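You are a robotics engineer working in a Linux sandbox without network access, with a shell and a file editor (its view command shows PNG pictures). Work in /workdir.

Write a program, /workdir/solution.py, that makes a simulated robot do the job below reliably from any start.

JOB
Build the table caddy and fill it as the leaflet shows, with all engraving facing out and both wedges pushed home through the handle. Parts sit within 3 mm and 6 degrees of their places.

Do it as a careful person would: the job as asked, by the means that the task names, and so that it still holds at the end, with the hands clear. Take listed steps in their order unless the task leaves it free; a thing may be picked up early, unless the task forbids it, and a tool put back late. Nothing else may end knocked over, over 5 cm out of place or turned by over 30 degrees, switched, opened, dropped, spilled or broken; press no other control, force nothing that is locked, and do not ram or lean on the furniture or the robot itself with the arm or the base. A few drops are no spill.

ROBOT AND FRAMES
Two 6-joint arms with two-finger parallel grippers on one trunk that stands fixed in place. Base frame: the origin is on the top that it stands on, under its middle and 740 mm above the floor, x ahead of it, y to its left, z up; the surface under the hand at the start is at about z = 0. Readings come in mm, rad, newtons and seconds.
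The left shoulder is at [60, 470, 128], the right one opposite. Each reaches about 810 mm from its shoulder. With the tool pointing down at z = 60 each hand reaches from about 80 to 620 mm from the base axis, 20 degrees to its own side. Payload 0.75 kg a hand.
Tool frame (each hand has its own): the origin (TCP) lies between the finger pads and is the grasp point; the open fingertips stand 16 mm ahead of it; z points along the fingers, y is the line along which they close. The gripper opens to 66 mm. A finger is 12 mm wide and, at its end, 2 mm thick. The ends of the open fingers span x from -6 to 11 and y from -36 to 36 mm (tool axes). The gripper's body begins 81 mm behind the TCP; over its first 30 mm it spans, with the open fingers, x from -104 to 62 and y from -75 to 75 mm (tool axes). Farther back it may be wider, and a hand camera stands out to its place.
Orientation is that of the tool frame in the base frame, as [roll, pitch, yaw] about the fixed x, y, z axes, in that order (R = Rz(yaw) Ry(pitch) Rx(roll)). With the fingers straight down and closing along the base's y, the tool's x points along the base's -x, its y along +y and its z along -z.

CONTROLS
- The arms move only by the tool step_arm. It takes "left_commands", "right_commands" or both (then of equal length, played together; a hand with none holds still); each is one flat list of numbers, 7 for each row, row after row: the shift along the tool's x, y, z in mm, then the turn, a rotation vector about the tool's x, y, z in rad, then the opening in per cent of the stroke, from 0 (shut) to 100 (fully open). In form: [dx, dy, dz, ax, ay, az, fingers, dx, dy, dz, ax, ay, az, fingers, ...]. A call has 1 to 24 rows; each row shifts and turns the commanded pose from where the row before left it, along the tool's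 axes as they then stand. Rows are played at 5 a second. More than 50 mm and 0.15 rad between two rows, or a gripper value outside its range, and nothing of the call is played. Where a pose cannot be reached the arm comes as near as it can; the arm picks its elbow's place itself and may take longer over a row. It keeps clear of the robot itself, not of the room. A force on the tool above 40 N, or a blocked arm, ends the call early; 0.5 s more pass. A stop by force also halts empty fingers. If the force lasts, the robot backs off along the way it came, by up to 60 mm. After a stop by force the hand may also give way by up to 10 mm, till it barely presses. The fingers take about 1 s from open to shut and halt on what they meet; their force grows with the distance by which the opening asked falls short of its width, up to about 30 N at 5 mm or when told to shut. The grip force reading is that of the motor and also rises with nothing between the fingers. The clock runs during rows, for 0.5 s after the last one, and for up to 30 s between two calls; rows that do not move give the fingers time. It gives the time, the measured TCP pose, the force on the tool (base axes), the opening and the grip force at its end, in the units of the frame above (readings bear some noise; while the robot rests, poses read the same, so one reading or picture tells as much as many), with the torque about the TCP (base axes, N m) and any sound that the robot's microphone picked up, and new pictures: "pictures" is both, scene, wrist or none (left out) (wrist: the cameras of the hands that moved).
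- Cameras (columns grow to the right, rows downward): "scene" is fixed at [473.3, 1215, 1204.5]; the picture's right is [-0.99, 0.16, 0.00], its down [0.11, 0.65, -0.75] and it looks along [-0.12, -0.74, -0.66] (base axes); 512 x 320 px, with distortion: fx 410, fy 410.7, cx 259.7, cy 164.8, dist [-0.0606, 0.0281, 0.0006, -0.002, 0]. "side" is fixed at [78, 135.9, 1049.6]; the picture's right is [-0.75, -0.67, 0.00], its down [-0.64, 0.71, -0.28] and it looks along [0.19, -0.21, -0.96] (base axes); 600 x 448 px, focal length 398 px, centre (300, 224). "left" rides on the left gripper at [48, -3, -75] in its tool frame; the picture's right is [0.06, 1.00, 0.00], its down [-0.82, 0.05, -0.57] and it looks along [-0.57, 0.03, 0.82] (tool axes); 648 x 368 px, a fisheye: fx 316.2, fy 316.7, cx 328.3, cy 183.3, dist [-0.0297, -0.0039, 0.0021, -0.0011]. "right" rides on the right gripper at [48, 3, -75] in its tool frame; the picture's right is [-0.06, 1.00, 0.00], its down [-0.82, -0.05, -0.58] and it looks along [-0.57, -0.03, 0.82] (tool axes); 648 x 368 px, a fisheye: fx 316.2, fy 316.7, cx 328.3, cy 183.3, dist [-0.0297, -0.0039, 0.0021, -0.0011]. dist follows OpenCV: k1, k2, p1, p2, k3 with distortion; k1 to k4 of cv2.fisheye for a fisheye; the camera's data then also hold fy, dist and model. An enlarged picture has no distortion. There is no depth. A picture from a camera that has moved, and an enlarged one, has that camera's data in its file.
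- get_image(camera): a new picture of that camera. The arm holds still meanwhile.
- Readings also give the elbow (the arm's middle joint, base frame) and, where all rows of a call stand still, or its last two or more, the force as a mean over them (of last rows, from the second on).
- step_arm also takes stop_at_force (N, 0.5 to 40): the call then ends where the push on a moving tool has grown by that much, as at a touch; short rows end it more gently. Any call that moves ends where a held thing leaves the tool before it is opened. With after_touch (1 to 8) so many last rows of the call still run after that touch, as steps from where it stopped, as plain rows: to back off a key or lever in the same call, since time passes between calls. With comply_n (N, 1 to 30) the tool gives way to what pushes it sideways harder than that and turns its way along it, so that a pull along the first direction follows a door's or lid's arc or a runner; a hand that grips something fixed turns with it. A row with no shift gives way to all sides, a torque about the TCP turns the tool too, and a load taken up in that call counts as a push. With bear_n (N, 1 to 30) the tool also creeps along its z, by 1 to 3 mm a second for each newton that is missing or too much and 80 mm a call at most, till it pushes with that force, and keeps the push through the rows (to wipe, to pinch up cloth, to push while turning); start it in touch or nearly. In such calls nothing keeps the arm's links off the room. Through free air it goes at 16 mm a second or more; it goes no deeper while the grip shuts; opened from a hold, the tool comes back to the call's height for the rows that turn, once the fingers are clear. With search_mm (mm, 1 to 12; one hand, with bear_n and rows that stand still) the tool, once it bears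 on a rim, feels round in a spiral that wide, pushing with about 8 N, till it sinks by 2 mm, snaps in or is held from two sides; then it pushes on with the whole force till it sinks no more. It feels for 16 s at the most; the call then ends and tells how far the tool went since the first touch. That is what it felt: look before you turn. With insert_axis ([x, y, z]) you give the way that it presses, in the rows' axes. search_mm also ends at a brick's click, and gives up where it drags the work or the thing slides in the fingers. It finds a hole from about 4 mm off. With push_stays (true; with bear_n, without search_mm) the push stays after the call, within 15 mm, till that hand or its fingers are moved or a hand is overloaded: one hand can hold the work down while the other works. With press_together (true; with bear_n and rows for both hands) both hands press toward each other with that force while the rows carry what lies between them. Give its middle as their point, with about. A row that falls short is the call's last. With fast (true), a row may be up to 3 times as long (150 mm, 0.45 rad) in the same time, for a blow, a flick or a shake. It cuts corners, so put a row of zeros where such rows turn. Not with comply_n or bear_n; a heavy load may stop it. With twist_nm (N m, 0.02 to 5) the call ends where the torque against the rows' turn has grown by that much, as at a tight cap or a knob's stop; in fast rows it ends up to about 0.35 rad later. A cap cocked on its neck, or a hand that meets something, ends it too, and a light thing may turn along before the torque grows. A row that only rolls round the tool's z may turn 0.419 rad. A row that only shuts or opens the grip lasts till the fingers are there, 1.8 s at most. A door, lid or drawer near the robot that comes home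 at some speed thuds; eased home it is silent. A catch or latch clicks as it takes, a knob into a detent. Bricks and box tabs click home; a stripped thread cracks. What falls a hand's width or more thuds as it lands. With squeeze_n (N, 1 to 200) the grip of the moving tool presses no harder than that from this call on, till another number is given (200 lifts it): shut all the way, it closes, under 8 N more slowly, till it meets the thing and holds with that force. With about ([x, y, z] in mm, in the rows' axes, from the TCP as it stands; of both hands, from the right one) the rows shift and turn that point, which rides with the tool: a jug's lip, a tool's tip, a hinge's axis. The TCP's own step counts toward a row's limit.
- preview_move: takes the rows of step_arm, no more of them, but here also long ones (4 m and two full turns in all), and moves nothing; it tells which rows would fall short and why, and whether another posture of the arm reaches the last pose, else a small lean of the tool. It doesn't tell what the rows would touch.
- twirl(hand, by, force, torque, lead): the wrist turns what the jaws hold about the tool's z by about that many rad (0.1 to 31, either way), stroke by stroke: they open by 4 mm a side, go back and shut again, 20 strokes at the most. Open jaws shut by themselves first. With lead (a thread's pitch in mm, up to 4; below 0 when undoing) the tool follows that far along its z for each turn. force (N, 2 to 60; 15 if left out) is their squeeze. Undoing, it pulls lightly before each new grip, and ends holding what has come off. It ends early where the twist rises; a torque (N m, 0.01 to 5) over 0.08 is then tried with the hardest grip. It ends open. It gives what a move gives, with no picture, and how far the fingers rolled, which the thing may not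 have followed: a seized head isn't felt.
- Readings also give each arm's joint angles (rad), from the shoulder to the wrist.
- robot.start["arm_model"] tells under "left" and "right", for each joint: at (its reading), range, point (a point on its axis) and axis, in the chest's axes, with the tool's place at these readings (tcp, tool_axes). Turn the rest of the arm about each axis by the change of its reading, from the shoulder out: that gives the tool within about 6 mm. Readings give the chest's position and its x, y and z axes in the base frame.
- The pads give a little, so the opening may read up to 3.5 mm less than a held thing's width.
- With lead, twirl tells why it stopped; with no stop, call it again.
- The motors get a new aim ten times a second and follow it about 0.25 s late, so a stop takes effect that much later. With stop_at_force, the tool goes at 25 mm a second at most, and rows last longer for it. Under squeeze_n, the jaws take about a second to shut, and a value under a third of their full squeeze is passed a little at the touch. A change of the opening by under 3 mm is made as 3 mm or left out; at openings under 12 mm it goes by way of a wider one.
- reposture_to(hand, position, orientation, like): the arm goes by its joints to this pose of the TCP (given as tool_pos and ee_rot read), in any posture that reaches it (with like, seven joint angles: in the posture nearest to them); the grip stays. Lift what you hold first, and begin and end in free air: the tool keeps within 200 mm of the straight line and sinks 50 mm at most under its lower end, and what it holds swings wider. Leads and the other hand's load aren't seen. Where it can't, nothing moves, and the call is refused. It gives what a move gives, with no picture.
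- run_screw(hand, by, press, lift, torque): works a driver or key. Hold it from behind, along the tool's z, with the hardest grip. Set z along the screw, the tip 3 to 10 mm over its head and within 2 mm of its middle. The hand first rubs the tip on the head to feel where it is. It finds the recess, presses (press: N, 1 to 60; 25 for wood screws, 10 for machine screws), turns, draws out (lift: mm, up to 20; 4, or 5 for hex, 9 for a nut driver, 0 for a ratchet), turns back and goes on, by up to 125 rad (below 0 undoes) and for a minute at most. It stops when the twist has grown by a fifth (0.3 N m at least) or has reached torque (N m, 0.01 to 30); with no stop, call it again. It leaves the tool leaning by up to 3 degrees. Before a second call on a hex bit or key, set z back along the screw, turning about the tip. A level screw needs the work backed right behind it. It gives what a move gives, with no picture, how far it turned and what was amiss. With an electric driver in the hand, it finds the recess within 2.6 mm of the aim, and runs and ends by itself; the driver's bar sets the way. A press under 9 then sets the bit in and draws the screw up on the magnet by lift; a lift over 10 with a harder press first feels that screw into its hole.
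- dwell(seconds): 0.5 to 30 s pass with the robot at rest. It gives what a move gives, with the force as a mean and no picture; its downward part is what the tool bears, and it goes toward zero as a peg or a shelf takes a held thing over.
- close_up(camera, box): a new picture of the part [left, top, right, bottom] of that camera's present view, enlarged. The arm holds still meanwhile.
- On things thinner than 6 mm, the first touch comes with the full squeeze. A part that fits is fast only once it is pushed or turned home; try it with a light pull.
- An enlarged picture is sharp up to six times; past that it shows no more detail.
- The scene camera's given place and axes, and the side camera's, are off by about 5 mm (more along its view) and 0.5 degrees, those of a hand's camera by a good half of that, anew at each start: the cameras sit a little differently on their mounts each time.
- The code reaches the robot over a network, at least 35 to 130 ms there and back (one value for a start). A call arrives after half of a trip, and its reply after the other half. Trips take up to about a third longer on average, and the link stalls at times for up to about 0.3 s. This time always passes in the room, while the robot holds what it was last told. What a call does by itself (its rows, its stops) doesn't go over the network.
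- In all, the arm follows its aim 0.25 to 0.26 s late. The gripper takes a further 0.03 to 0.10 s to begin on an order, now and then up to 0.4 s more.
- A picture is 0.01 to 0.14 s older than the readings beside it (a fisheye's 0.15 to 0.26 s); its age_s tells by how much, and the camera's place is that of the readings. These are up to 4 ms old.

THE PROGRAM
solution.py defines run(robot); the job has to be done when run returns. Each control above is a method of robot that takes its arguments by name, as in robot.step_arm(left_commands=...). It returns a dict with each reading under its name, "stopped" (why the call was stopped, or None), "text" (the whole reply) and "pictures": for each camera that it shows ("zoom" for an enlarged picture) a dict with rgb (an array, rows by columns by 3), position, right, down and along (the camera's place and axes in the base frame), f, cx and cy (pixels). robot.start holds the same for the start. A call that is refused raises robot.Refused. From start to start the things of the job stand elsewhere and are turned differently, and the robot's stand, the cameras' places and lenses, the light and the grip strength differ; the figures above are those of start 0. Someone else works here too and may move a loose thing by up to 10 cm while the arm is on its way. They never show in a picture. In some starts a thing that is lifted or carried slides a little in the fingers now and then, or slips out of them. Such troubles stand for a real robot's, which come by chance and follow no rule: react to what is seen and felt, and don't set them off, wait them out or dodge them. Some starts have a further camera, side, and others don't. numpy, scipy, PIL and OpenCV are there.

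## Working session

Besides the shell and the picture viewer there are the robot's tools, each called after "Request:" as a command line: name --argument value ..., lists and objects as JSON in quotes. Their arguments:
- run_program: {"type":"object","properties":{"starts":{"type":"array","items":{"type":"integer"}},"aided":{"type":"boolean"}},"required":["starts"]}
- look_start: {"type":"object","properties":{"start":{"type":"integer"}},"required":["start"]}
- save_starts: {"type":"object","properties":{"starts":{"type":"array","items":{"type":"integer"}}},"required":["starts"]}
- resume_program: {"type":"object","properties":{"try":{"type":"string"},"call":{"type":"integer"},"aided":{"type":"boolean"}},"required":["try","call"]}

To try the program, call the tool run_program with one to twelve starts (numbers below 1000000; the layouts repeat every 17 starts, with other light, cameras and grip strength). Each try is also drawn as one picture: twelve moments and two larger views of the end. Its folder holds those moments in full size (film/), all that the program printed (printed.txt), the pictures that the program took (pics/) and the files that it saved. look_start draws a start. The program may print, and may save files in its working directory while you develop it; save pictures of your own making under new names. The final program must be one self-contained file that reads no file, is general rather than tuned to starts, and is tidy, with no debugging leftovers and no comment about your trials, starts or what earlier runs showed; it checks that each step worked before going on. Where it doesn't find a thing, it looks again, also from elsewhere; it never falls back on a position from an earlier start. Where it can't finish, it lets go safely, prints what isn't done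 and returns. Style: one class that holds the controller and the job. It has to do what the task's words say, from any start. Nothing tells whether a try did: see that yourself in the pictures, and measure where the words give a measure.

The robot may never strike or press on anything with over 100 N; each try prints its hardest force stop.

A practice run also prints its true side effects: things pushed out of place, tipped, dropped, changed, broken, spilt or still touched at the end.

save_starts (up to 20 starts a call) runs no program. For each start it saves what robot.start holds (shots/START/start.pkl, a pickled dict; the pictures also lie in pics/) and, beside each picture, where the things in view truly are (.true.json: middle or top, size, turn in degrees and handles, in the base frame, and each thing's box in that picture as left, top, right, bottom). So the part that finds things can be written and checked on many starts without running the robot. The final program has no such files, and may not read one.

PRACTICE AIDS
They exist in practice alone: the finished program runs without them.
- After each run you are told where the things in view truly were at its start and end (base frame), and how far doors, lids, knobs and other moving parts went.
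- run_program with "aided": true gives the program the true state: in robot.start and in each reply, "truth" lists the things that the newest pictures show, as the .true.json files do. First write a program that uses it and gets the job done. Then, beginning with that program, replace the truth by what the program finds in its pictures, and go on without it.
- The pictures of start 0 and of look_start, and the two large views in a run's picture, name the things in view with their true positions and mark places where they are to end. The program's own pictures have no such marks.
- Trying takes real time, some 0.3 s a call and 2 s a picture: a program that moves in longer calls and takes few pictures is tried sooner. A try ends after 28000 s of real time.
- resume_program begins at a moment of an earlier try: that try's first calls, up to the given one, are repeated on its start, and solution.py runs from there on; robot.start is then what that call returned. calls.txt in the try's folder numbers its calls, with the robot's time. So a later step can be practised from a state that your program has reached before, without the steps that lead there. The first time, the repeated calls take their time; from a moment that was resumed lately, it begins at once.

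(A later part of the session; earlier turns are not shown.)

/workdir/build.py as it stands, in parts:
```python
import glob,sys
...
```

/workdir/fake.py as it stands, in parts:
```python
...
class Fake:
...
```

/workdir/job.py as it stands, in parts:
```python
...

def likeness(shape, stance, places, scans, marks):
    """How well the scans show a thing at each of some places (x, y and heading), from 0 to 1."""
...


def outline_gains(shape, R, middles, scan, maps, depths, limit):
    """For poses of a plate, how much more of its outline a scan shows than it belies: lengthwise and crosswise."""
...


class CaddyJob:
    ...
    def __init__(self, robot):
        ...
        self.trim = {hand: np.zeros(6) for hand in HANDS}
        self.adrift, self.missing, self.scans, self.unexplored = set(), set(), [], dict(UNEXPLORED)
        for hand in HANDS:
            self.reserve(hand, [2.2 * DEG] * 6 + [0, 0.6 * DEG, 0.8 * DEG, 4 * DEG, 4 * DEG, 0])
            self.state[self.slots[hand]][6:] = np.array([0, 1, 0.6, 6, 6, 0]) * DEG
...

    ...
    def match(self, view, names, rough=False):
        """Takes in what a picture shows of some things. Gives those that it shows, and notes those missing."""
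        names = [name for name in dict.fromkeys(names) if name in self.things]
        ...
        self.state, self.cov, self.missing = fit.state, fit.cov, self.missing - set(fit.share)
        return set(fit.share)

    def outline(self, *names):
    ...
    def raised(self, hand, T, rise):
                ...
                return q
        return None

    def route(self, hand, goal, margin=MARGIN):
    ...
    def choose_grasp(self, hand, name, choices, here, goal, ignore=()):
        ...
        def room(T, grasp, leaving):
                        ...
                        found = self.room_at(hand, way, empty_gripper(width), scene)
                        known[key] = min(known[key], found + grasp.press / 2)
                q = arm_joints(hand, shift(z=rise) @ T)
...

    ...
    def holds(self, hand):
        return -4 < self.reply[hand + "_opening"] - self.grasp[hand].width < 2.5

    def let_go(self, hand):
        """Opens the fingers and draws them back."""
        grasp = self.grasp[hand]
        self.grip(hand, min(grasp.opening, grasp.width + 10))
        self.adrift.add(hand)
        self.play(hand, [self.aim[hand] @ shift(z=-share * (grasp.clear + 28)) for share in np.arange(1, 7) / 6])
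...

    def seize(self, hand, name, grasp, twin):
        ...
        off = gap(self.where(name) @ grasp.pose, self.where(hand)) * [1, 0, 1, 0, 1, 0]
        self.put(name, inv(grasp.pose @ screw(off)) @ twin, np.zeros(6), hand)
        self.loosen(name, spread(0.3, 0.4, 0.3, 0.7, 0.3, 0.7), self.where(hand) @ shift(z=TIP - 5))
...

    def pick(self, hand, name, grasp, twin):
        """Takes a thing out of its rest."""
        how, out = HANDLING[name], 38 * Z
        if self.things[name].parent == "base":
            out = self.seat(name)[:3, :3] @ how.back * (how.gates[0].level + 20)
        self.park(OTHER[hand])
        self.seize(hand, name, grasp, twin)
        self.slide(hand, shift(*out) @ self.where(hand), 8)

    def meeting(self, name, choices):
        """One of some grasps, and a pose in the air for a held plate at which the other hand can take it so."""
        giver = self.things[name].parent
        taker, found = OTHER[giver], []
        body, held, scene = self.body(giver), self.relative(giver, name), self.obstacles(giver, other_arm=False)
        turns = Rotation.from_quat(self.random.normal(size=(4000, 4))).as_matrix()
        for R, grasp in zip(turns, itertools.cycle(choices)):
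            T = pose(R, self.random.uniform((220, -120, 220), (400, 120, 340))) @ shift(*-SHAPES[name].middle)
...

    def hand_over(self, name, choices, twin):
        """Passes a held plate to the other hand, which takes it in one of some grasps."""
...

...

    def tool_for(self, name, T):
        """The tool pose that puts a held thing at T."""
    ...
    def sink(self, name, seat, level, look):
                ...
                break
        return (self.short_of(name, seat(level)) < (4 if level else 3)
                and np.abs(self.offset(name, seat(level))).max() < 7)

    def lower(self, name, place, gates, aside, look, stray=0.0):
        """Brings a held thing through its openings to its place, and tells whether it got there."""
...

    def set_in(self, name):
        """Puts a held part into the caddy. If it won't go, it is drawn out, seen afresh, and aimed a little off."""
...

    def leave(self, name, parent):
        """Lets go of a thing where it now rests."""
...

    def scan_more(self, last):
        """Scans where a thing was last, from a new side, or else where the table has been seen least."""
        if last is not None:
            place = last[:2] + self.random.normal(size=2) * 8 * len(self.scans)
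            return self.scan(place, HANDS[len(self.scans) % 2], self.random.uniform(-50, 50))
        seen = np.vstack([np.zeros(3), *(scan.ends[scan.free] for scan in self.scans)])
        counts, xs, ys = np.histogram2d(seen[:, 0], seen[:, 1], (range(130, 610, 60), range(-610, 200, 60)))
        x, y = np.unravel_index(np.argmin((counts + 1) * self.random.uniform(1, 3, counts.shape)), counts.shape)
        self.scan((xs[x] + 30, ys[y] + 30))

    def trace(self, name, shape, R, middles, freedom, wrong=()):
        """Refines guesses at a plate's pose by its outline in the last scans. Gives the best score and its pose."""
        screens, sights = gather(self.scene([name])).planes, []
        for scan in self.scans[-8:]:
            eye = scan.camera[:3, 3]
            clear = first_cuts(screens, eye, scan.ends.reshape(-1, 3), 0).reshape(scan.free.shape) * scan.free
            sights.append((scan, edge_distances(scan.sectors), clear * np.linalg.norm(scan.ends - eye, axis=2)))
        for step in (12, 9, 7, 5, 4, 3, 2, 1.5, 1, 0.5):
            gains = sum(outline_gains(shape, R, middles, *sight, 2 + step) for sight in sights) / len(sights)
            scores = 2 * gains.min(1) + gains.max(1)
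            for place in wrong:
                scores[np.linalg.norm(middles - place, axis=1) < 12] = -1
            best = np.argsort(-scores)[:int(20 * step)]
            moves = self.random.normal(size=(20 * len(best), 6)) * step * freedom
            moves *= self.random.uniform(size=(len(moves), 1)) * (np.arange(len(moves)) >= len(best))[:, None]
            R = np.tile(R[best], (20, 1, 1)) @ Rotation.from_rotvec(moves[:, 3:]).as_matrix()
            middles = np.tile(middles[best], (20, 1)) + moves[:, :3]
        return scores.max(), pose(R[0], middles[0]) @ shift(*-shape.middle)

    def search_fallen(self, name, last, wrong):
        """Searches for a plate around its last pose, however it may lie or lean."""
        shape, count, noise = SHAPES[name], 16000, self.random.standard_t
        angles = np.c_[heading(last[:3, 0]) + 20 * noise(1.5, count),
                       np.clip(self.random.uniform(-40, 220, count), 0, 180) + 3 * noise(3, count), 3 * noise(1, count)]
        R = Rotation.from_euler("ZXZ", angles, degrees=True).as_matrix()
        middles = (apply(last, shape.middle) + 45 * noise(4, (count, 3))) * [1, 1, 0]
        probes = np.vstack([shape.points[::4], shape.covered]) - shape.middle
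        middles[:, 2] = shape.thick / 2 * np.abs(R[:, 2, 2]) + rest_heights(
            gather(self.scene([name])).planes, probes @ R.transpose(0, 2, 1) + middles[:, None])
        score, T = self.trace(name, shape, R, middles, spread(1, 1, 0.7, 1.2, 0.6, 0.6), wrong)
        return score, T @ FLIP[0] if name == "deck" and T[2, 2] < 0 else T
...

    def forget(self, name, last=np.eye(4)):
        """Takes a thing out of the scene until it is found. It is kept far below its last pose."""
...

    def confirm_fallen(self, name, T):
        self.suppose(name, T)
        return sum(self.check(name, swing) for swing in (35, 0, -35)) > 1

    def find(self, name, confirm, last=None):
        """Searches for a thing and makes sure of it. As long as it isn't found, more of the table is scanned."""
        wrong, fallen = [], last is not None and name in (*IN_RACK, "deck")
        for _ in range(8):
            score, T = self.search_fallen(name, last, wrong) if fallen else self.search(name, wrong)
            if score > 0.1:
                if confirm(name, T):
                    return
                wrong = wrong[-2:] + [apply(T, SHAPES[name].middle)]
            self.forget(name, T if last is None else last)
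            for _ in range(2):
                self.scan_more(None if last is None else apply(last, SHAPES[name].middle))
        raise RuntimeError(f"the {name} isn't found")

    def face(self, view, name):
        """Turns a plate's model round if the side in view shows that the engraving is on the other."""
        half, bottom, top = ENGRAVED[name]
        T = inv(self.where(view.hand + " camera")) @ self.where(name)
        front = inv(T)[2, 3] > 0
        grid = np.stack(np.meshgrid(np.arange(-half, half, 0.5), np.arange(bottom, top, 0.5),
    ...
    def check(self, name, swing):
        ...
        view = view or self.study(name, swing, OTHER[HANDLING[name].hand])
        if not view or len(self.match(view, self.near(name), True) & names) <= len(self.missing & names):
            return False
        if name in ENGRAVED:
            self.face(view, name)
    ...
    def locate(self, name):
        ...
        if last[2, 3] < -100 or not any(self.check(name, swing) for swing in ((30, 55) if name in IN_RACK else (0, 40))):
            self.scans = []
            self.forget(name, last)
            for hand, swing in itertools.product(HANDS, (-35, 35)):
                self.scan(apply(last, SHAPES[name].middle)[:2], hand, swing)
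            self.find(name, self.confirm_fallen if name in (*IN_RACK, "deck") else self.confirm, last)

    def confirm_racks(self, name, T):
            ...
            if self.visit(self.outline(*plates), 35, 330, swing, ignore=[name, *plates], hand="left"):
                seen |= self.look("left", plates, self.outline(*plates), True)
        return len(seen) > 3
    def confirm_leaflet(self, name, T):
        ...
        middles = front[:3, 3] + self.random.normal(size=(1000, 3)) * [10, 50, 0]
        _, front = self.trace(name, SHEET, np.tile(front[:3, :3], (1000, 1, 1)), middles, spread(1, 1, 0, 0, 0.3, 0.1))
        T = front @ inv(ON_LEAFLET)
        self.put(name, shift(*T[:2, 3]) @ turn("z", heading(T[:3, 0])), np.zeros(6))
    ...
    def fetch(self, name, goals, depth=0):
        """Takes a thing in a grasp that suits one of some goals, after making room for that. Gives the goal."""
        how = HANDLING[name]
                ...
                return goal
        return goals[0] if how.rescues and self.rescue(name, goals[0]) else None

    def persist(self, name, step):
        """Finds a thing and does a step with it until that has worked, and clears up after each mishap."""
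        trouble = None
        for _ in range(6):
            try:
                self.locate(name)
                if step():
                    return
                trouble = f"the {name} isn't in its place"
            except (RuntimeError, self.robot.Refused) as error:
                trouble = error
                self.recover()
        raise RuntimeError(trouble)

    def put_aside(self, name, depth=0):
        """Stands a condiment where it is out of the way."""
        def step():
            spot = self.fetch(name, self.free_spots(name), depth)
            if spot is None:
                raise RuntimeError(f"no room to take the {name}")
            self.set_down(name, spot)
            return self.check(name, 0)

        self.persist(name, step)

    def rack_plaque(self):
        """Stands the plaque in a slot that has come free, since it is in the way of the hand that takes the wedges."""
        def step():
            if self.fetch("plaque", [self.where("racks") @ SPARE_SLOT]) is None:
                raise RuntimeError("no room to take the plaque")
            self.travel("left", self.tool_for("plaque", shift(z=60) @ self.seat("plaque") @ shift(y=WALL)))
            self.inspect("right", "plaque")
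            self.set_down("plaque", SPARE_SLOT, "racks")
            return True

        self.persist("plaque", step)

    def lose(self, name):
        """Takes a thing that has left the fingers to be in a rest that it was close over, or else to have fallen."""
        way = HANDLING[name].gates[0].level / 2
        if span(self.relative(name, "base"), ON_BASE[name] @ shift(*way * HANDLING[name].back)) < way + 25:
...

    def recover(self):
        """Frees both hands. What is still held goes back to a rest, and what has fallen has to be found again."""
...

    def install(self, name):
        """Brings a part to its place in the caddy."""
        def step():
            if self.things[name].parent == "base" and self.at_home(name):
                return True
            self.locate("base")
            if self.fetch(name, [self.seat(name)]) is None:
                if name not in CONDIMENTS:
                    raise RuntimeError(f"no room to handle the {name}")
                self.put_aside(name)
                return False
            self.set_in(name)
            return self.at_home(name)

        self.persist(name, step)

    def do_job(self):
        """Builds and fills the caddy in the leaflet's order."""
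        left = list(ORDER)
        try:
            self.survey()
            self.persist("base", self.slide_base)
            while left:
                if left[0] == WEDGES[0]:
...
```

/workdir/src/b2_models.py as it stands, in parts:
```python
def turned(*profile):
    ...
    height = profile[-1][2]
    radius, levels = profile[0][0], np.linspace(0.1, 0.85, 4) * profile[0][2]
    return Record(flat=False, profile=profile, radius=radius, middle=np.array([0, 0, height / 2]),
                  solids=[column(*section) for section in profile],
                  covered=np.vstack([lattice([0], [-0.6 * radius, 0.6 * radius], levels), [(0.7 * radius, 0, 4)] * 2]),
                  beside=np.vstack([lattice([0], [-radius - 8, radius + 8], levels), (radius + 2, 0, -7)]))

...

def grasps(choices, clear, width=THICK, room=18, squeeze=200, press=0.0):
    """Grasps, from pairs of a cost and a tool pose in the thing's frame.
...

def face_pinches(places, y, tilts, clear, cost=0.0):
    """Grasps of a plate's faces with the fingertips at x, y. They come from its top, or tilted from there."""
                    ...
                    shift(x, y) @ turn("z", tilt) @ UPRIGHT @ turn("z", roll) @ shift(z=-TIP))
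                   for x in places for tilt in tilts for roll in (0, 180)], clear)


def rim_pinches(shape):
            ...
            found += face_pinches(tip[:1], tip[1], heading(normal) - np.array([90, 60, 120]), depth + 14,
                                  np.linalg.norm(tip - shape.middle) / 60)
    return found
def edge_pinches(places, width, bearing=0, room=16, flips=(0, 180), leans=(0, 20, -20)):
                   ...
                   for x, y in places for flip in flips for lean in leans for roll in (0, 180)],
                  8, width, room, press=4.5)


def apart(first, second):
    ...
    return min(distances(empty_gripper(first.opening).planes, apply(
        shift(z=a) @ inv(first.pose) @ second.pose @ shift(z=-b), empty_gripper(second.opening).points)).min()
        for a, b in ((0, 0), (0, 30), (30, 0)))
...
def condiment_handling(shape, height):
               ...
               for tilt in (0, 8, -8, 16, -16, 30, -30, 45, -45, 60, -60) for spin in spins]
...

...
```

```bash
cd /workdir && python3 - <<'EOF'
from ed import *
# ---- models
sub(M,'''    radius, levels = profile[0][0], np.linspace(0.1, 0.85, 4) * profile[0][2]
    return Record(flat=False, profile=profile, radius=radius, middle=np.array([0, 0, height / 2]),
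                  solids=[column(*section) for section in profile],
''','''    radius, levels = profile[0][0], np.linspace(0.1, 0.85, 4) * profile[0][2]
    solids = [column(*section) for section in profile]
    return Record(flat=False, profile=profile, radius=radius, middle=np.array([0, 0, height / 2]), solids=solids,
                  points=np.vstack([s.points for s in solids]), thick=0.0,
''')
between(M,'def grasps(choices','def face_pinches','''def grasps(choices, clear, width=THICK, room=18, squeeze=200, press=0.0, brush=0.0):
    """Grasps, from pairs of a cost and a tool pose in the thing's frame.

    The fingers open by `room` more than the width, and are off the thing `clear` further back. Before they shut
    they go `press` deeper, or else as far as what the thing lies on. They may `brush` what is near by so much.
    """
    return [Record(cost=cost, pose=T @ shift(-PAD), held=T @ shift(-PAD), clear=clear, width=width,
                   opening=min(width + room, STROKE), squeeze=squeeze, press=press, brush=brush) for cost, T in choices]


def askew(grasp, angles):
    """A grasp that comes in turned about the fingertips. The thing turns into line as they shut."""
    tips = shift(PAD, 0, TIP - 6)
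    return Record(**dict(vars(grasp), pose=grasp.held @ tips @ pose(rot(angles)) @ inv(tips),
                         cost=grasp.cost + 1 + 6 * np.linalg.norm(angles)))


''')
sub(M,'def face_pinches(places, y, tilts, clear, cost=0.0):','def face_pinches(places, y, tilts, clear, cost=0.0, brush=0.0):')
sub(M,'for roll in (0, 180)], clear)\n','for roll in (0, 180)], clear, brush=brush)\n')
sub(M,'np.linalg.norm(tip - shape.middle) / 60)','np.linalg.norm(tip - shape.middle) / 60, 1.5)')
sub(M,'''                  8, width, room, press=4.5)
''','''                  8, width, room, press=4.5, brush=2.5)
''')
sub(M,'inv(first.pose) @ second.pose @','inv(first.held) @ second.held @')
between(M,'    choices += [(8, shift(z=height - 25)','def end_wall_handling','''    sides = [(abs(lean) / 10 + abs(rise) / 10, shift(z=0.42 * height + rise) @ spin @ turn("y", lean + tilt) @ DOWN
              @ shift(z=7 - TIP)) for rise in (0, 12, -12, -24) for lean in (0, 25, -25, 45, -45)
             for tilt in (90, -90) for spin in spins]
    return handling("right", "deck", grasps(choices, 34, 2 * shape.radius, 24, 15), [(0, 0, 0)],
                    [gate(WALL + THICK)], [(-140, 50), (-50, 50)], spins[1:], Z,
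                    rescues=grasps(sides, shape.radius + 12, 2 * shape.radius, 12, 15, brush=2.5))


''')
# ---- pictures
between(C,'def likeness(','def outline_gains','''def free_depths(scan, screens):
    """How far each cell of a scan sees before it meets a known thing or the table."""
    eye = scan.camera[:3, 3]
    clear = first_cuts(screens, eye, scan.ends.reshape(-1, 3), 0).reshape(scan.free.shape) * scan.free
    return clear * np.linalg.norm(scan.ends - eye, axis=2)


def likeness(shape, R, origins, sights):
    """How well some scans show a thing's colour in each of some poses, from 0 to 1."""
    probes, split = np.vstack([shape.covered, shape.beside]), [0, len(shape.covered)]
    hits, seen = np.zeros((2, len(R), 2))
    for scan, marks, depths in sights:
        ways, axes = origins - scan.camera[:3, 3], R.copy()
        if shape.profile:
            axes[..., 1] = unit(np.cross(ways, R[..., 2]))
            axes[..., 0] = np.cross(axes[..., 1], R[..., 2])
        points = ((probes @ axes.transpose(0, 2, 1) + ways[:, None]) @ scan.camera[:3, :3]).astype(np.float32)
        x, y = np.moveaxis(np.clip(project(scan, points) + 0.5, 0, scan.size - 1).astype(np.int16), 2, 0)
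        values = np.where(depths[y // 8, x // 8] > np.linalg.norm(points, axis=2) - 30, marks[y, x], -1)
        weights = np.minimum(400 / np.linalg.norm(ways, axis=1, keepdims=True), 1) ** 4
        hits += weights * np.add.reduceat(values > 0, split, axis=1, dtype=int)
        seen += weights * np.add.reduceat(values >= 0, split, axis=1, dtype=int)
    doubt = 0.15 * np.array([len(shape.covered), len(shape.beside)])
    return hits[:, 0] / (seen + doubt)[:, 0] * ((seen - hits) / (seen + doubt))[:, 1] ** 2


''')
# ---- estimate
sub(D,'''Gives those that it shows, and notes those missing."""''','''Gives how well it shows them, and notes those missing."""''')
sub(D,'''        return set(fit.share)
''','''        return fit.share
''')
sub(D,'''        self.adrift, self.missing, self.scans, self.unexplored = set(), set(), [], dict(UNEXPLORED)
''','''        self.adrift, self.missing, self.scans, self.unexplored = set(), set(), [], dict(UNEXPLORED)
        self.tries, self.unsteady = dict.fromkeys(HANDLING, 0), {*IN_RACK, "deck"}
''')
# ---- finding
between(G,'    def scan_more(','    def forget(','''    def scan_more(self, last):
        """Scans where a thing was last, from a new side, or else where the table has been seen least."""
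        if last is not None:
            place = last[:2] + self.random.normal(size=2) * 6 * len(self.scans)
            return self.scan(place, HANDS[self.random.integers(2)], self.random.uniform(-50, 50))
        seen = np.vstack([np.zeros(3), *(scan.ends[scan.free] for scan in self.scans)])
        counts, xs, ys = np.histogram2d(seen[:, 0], seen[:, 1], (range(110, 660, 60), range(-640, 330, 60)))
        x, y = np.unravel_index(np.argmin((counts + 1) * self.random.uniform(1, 3, counts.shape)), counts.shape)
        self.scan((xs[x] + 30, ys[y] + 30))

    def by_outline(self, name, shape):
        """A way to score poses of a plate by the edges in the last scans."""
        screens = gather(self.scene([name])).planes
        sights = [(scan, edge_distances(scan.sectors), free_depths(scan, screens)) for scan in self.scans[-8:]]

        def score(R, middles, step):
            gains = sum(outline_gains(shape, R, middles, *sight, 2 + step) for sight in sights) / len(sights)
            return 2 * gains.min(1) + gains.max(1)

        return score

    def by_colour(self, name, unlike=()):
        """A way to score poses of a thing by its colour. It isn't seen against known things, but for unlike ones."""
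        shape, own = SHAPES[name], [name, *self.carried(name)]
        screens, masks = (gather(self.scene(ignore)).planes for ignore in (own, [*own, *unlike]))
        sights = [(scan, evidence(scan, COLOURS.get(name, WOOD), masks), free_depths(scan, screens))
                  for scan in self.scans]
        return lambda R, middles, _: likeness(shape, R, middles - R @ shape.middle, sights)

    def refine(self, shape, score, R, middles, freedom, wrong=()):
        """Improves on guesses at a thing's turn and middle, but for wrong places. Gives the best score and pose."""
        for step in (12, 9, 7, 5, 4, 3, 2, 1.5, 1, 0.5):
            scores = score(R, middles, step)
            for place in wrong:
                scores[np.linalg.norm(middles - place, axis=1) < (15 if shape.flat else 30)] = -1
            best = np.argsort(-scores)[:int(20 * step)]
            moves = self.random.normal(size=(20 * len(best), 6)) * step * freedom
            moves *= self.random.uniform(size=(len(moves), 1)) * (np.arange(len(moves)) >= len(best))[:, None]
            R = np.tile(R[best], (20, 1, 1)) @ Rotation.from_rotvec(moves[:, 3:]).as_matrix()
            middles = np.tile(middles[best], (20, 1)) + moves[:, :3]
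        return scores.max(), pose(R[0], middles[0]) @ shift(*-shape.middle)

    def search_fallen(self, name, last, wrong):
        """Searches for a thing around its last pose, however it may lie or lean."""
        shape, count, noise, uniform = SHAPES[name], 16000, self.random.standard_t, self.random.uniform
        if shape.flat:
            score, headings = self.by_outline(name, shape), heading(last[:3, 0]) + 20 * noise(1.5, count)
            tilts = np.clip(uniform(-40, 220, count), 0, 180)
        else:
            score, headings = self.by_colour(name, ["racks", "base", "deck", *IN_RACK]), uniform(0, 360, count)
            tilts = np.clip(uniform(-30, 150, count), 0, 90)
        R = Rotation.from_euler("ZXZ", np.c_[headings, tilts + 3 * noise(3, count), 3 * noise(1, count)], True).as_matrix()
        middles = (apply(last, shape.middle) + 45 * noise(4, (count, 3))) * [1, 1, 0]
        probes = np.vstack([shape.points[::4], shape.covered]) - shape.middle
        middles[:, 2] = shape.thick / 2 * np.abs(R[:, 2, 2]) + rest_heights(
            gather(self.scene([name])).planes, probes @ R.transpose(0, 2, 1) + middles[:, None])
        best, T = self.refine(shape, score, R, middles, spread(1, 1, 0.7, 1.2, 0.6, 0.6), wrong)
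        return best, T @ FLIP[0] if name == "deck" and T[2, 2] < 0 else T

    def search(self, name, wrong):
        """Searches for a thing that rests on the table, but for wrong places. Gives the best score and pose."""
        shape, screens = SHAPES[name], gather(self.scene([name, *self.carried(name)])).planes
        swing, count = np.pi if name in HANDLING else 0.4, 20000 if name in CONDIMENTS else 6000
        score, results = self.by_colour(name), []
        for stance in stances(name):
            places = self.random.uniform((20, -720, -swing), (700, 420, swing), (count, 3))
            for step in (20, 12, 8, 5, 3, 2, 1):
                R = Rotation.from_rotvec(places[:, 2:] * Z).as_matrix()
                scores = score(R @ stance[:3, :3], R @ apply(stance, shape.middle) + places * [1, 1, 0], step)
                if shape.profile:
                    scores *= (distances(screens, places * [1, 1, 0] + 22 * Z) > 2) * (0.75 + stance[2, 2] / 4)
                for place in wrong:
                    scores[np.linalg.norm(places[:, :2] - place[:2], axis=1) < 30] = 0
                elite = places[np.argsort(-scores)[:5 * step]]
                places = np.vstack([elite, np.repeat(elite, 30, 0)])
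                places[len(elite):] += self.random.normal(size=(30 * len(elite), 3)) * step * [1, 1, 0.01]
            results.append((scores.max(), shift(*elite[0, :2]) @ turn("z", elite[0, 2] / DEG) @ stance))
        return max(results, key=lambda result: result[0])

    def suppose(self, name, T):
        """Takes a thing to rest at about the pose that a search gave."""
        self.put(name, T, np.zeros(6))
        doubt = spread(8, 8, 4, 6, 6, 5) if name in self.unsteady else spread(8, 8, 0.3, 0.1, 0.1, 3)
        self.loosen(name, doubt * (0.4 if name in IN_RACK else 1), shift(*apply(T, SHAPES[name].middle)))

''')
between(G,'    def confirm_fallen(','    def face(','''    def confirm_fallen(self, name, T):
        """Looks from three sides at where a search has a thing that may lie anyhow."""
        self.suppose(name, T)
        return (SHAPES[name].flat or self.confirm(name, T)) and sum(self.check(name, s) for s in (35, 0, -35)) > 1

    def find(self, name, confirm, last=None):
        """Searches for a thing and makes sure of it. As long as it isn't found, more of the table is scanned."""
        shape, wrong, fallen = SHAPES[name], [], last is not None and name in self.unsteady
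        for _ in range(12):
            results = [self.search_fallen(name, last, wrong)] if fallen else []
            if not (fallen and shape.flat):
                results = [(0.7 * score, T) for score, T in results] + [self.search(name, wrong)]
            score, T = max(results, key=lambda result: result[0])
            if score > 0.1:
                if confirm(name, T):
                    return
                wrong = wrong[-4:] + [apply(T, shape.middle)]
            self.forget(name, T if last is None else last)
            for near in (last is not None, fallen and shape.flat):
                self.scan_more(apply(last, shape.middle) if near else None)
        raise RuntimeError(f"the {name} isn't found")

''')
sub(G,'''        if not view or len(self.match(view, self.near(name), True) & names) <= len(self.missing & names):
            return False
''','''        shares = self.match(view, self.near(name), True) if view else {}
        if sum(shares.get(part, 0) > 0.68 for part in names) <= len(self.missing & names):
            return False
''')
sub(G,'''            self.scans = []
            self.forget(name, last)
''','''            self.scans, self.unsteady = [], self.unsteady | {name} - {"base"}
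            self.forget(name, last)
''')
sub(G,'''self.confirm_fallen if name in (*IN_RACK, "deck") else self.confirm, last)''','''self.confirm if name == "base" else self.confirm_fallen, last)''')
sub(G,'''                seen |= self.look("left", plates, self.outline(*plates), True)''','''                seen.update(self.look("left", plates, self.outline(*plates), True))''')
sub(G,'''        _, front = self.trace(name, SHEET, np.tile(front[:3, :3], (1000, 1, 1)), middles, spread(1, 1, 0, 0, 0.3, 0.1))
''','''        _, front = self.refine(SHEET, self.by_outline(name, SHEET), np.tile(front[:3, :3], (1000, 1, 1)), middles,
                               spread(1, 1, 0, 0, 0.3, 0.1))
''')
# ---- handling
sub(F,'found + grasp.press / 2)','found + grasp.brush)')
sub(F,'''        return -4 < self.reply[hand + "_opening"] - self.grasp[hand].width < 2.5
''','''        grasp = self.grasp[hand]
        return -4 < self.reply[hand + "_opening"] - grasp.width < 2.5 + span(grasp.pose, grasp.held) / 10
''')
sub(F,'inv(grasp.pose @ screw(off)) @ twin','inv(grasp.held @ screw(off)) @ twin')
between(F,'    def pick(','    def meeting(','''    def pick(self, hand, name, grasp, twin):
        """Lifts a thing out of its rest."""
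        self.park(OTHER[hand])
        self.seize(hand, name, grasp, twin)
        self.slide(hand, shift(z=38) @ self.where(hand), 8)

''')
sub(F,'for a held plate at which','for a held thing at which')
sub(F,'''size=(4000, 4))).as_matrix()
''','''size=(4000 if flat else 20000, 4))).as_matrix()
        turns = turns if flat else turns[turns[:, 2, 2] > 0.7]
''')
sub(F,'''        taker, found = OTHER[giver], []
''','''        taker, found, flat = OTHER[giver], [], SHAPES[name].flat
''')
between(F,'    def hand_over(','    def tool_for(','''    def hand_over(self, name, choices, goal=None):
        """Passes a held thing to the other hand, which takes it in one of some grasps."""
        giver = self.things[name].parent
        taker, (grasp, T) = OTHER[giver], self.meeting(name, [g for g in choices if apart(g, self.grasp[giver]) > 6])
        twin = np.eye(4) if goal is None else self.choose_grasp(taker, name, [grasp], None, goal)[2]
        self.travel(giver, self.tool_for(name, T), 3)
        self.unsettle(name)
        self.look(giver, [name], self.outline(name), True)
        way = T[:3, 3] - SHOULDER[taker] - 500 * Z
        along = T[:3, 2] * (T[:3, 2] @ way)
        sight = unit(along if SHAPES[name].flat else way - along)
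        if self.watch(taker, self.outline(name), heading(sight), min(np.arccos(-sight[2]) / DEG, 75), 240, 0, [name]):
            self.look(taker, [name], self.outline(name), True)
        self.seize(taker, name, grasp, twin)
        self.unsettle(name, 0.5)
        self.let_go(giver)
        self.park(giver)

    def rescue(self, name, goal):
        """Takes a fallen thing as best it can, and passes it on till it is held as its goal asks."""
        how, here = HANDLING[name], self.where(name)
        _, best, _ = self.choose_grasp(how.hand, name, how.grasps, None, goal)
        finals = [grasp for grasp in how.grasps if best and grasp.cost == best.cost
                  and self.choose_grasp(how.hand, name, [grasp], None, goal)[1]]
        helps = [grasp for grasp in how.rescues if any(apart(grasp, final) > 6 for final in finals)]
        options = []
        for hand, choices, cost in ((OTHER[how.hand], helps, 0), (how.hand, how.rescues, 3)):
            pinches = [grasp for grasp in choices if grasp.width == THICK] * 8
            choices = choices + [askew(grasp, self.random.uniform(-0.8, 0.8, 3) * [1, 0, 0.5]) for grasp in pinches]
            score, grasp, _ = self.choose_grasp(hand, name, choices, here, None)
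            options.append((score - cost, hand, grasp))
        _, hand, grasp = max(options)
        if not (grasp and helps):
            raise RuntimeError(f"no room to take the {name}")
        self.pick(hand, name, grasp, np.eye(4))
        if hand == how.hand:
            self.hand_over(name, [grasp for grasp in helps if not grasp.press])
        self.hand_over(name, finals, goal)

''')
between(F,'''        return (self.short_of(name, seat(level)) < (4 if''','    def lower(','''        off = self.offset(name, seat(level)) @ seat(level)[:3, :3]
        return self.short_of(name, seat(level)) < 4.5 and np.abs(np.cross(off, HANDLING[name].back)).max() < 7

''')
between(F,'    def set_in(','    def leave(','''    def set_in(self, name, entered=False):
        """Puts a held part into the caddy. If it won't go, it is drawn out, seen afresh, and aimed a little off.

        A part that has entered already is set straight and moved on from there.
        """
        hand, how = self.things[name].parent, HANDLING[name]
        aside = self.seat(name)[:3, :3] @ how.aside

        def look(touched=False):
            for loose in (name, "base") if touched else ():
                self.unsettle(loose, 0.35)
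            self.observe(OTHER[hand], name, touched)

        def seat(level):
            return self.seat(name) @ shift(*level * how.back)

        def above():
            return self.tool_for(name, shift(*15 * aside * (how.gates[0].level < WALL)) @ seat(how.gates[0].level + 25))

        if not entered:
            self.travel(hand, above())
        for stray in (None,) * entered + (0, 0.4, 0.8):
            if not self.inspect(OTHER[hand], name):
                raise RuntimeError(f"the {name} isn't seen over the caddy")
            if (all(self.sink(name, seat, level, look) for level in (self.short_of(name, seat(0)), 0)) if stray is None
                    else self.lower(name, lambda: self.seat(name), how.gates, aside, look, stray)):
                return self.leave(name, "base")
            self.slide(hand, above(), 6)
            self.unsettle(name, 0.5)
            self.unsettle("base", 0.5)
        raise RuntimeError(f"the {name} doesn't go in")

''')
# ---- job
sub(H,'''        return goals[0] if how.rescues and self.rescue(name, goals[0]) else None
''','''        return None
''')
sub(H,'''after making room for that. Gives the goal."""''','''after making room for that. Gives the goal, if any."""''')
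between(H,'    def persist(','    def recover(','''    def persist(self, name, step):
        """Finds a thing and does a step with it until that has worked, and clears up after each mishap."""
        trouble = f"the {name} isn't in its place"
        while self.tries[name] < 12:
            self.tries[name] += 1
            try:
                self.locate(name)
                if step():
                    return
            except (RuntimeError, self.robot.Refused) as error:
                trouble = error
                self.recover()
        raise RuntimeError(trouble)

    def put_aside(self, name, depth=0):
        """Stands a condiment where it is out of the way."""
        def step():
            spots = self.free_spots(name)
            spot = self.fetch(name, spots, depth)
            if spot is None:
                self.rescue(name, spots[0])
            self.set_down(name, spots[0] if spot is None else spot)
            return self.check(name, 0)

        self.persist(name, step)

    def rack_plaque(self):
        """Stands the plaque in a slot that has come free, since it is in the way of the hand that takes the wedges."""
        def step():
            if self.fetch("plaque", [self.where("racks") @ SPARE_SLOT]) is None:
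                self.rescue("plaque", self.where("racks") @ SPARE_SLOT)
            self.travel("left", self.tool_for("plaque", shift(z=60) @ self.seat("plaque") @ shift(y=WALL)))
            self.inspect("right", "plaque")
            self.set_down("plaque", SPARE_SLOT, "racks")
            return True

        self.persist("plaque", step)

    def lose(self, name):
        """Takes a thing that has left the fingers to be in a rest that it was close over, or else to have fallen."""
        way = HANDLING[name].gates[0].level / 2 * HANDLING[name].back
        if span(self.relative(name, "base"), ON_BASE[name] @ shift(*way)) < np.linalg.norm(way) + 25:
            self.put(name, ON_BASE[name] @ shift(*way / 2), spread(*np.abs(way) * 0.7 + 1, 2, 2, 2), "base")
        elif span(self.where(name), shift(z=20) @ self.source) < 40:
            self.suppose(name, self.source)
        else:
            self.forget(name, self.where(name))

''')
between(H,'    def install(','    def do_job(','''    def install(self, name):
        """Brings a part to its place in the caddy."""
        how = HANDLING[name]

        def step():
            entered = self.things[name].parent == "base" and span(self.relative(name, "base"), ON_BASE[name]) < 140
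            if entered and self.at_home(name):
                return True
            self.locate("base")
            _, grasp, twin = self.choose_grasp(how.hand, name, how.grasps * entered, self.where(name), None)
            if grasp:
                self.park(OTHER[how.hand])
                self.seize(how.hand, name, grasp, twin)
            elif self.fetch(name, [self.seat(name)]) is None:
                if name in CONDIMENTS:
                    return self.put_aside(name)
                self.rescue(name, self.seat(name))
            self.set_in(name, bool(grasp))
            return self.at_home(name)

        self.persist(name, step)

''')
EOF
python3 build.py; cat t4.py; ls runs/042_start*/mark_trouble* runs/043*/mark_trouble* runs/044*/mark_trouble* | wc -l; grep -n "no room" runs/04[234]*/log.txt | awk -F: '{k=$1; sub(/.*NOTE /,"",$3); if(!s[k $3]++) print $1,$2,$3}' | cut -c1-150
```

```text
from dev import *
from mont import mont
import re,resource
def rescan(run,n):
    j,v=load(run,n); j.missing=set(); j.logf=open('/dev/null','w'); own=j.arm(v.hand)
    shown=j.visible_edges(v,j.match(v,["base","deck",*IN_RACK],True),j.state)
    known=np.vstack([np.zeros(3),*(apply(j.where(name),e[0]) for name,e in shown.items())])
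    return j,v,make_scan(v,j.where(v.hand+' camera'),gather(own[:2]+own[3:]+j.arm(OTHER[v.hand])).planes,known)
if __name__=='__main__':
    run='040_start3'; ns=[int(m[1]) for l in open(f'runs/{run}/log.txt') if (m:=re.match(r'\[\d+\] scan (\d+)',l)) and int(m[1])>50]
    print(ns)
    S=[rescan(run,n) for n in (53,54,55)]
    j=S[-1][0]; j.scans=[s[2] for s in S]; name='first end wall'
    for k in range(4):
        last=shift(331,31,50)@turn('z',-90+10*k)@UPRIGHT
        t=time.process_time(); sc,T=j.search_fallen(name,last,[]); print(round(sc,2),apply(T,SHAPES[name].middle).round(1),T[:3,2],T[:3,0],f'{time.process_time()-t:.1f}s')
    ims=[]
    for jj,v,s in S:
        jj.put(name,T,np.zeros(6)); im=jj.draw(v,[name]); ims+=[im,np.repeat((np.isfinite(s.sectors)*255).astype(np.uint8)[...,None],3,2)]
    mont(ims,2,'v/a.png',1); print(resource.getrusage(0).ru_maxrss/1e3)
204
runs/042_start44/log.txt 328 no room to handle the first end wall | step
runs/042_start45/log.txt 757 no room to handle the near long wall | step
runs/042_start46/log.txt 210 no room to handle the handle | step
runs/042_start49/log.txt 546 no room to handle the second end wall | step
runs/043_start34/log.txt 331 no room to take the salt | step
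runs/043_start34/log.txt 411 no room to take the salt | step put_aside put_aside persist
runs/043_start34/log.txt 828 FAILED salt no room to take the salt
runs/043_start34/log.txt 894 no room to take the pepper | step
runs/043_start34/log.txt 974 no room to take the pepper | step put_aside put_aside persist
runs/043_start34/log.txt 1390 FAILED pepper no room to take the pepper
runs/043_start34/log.txt 1758 no room to take the mustard | step
runs/043_start34/log.txt 1839 no room to take the mustard | step put_aside put_aside persist
runs/043_start34/log.txt 2268 FAILED mustard no room to take the mustard
runs/044_start43/log.txt 133 no room to handle the second wedge | step
runs/044_start43/log.txt 199 FAILED second wedge no room to handle the second wedge
runs/044_start43/log.txt 1186 no room to take the pepper | step
runs/044_start43/log.txt 1265 no room to take the pepper | step put_aside put_aside persist
runs/044_start43/log.txt 1579 FAILED pepper no room to take the pepper
runs/044_start43/log.txt 2478 no room to take the ketchup | step
runs/044_start43/log.txt 2560 no room to take the ketchup | step put_aside put_aside persist
runs/044_start43/log.txt 3022 FAILED ketchup no room to take the ketchup
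```

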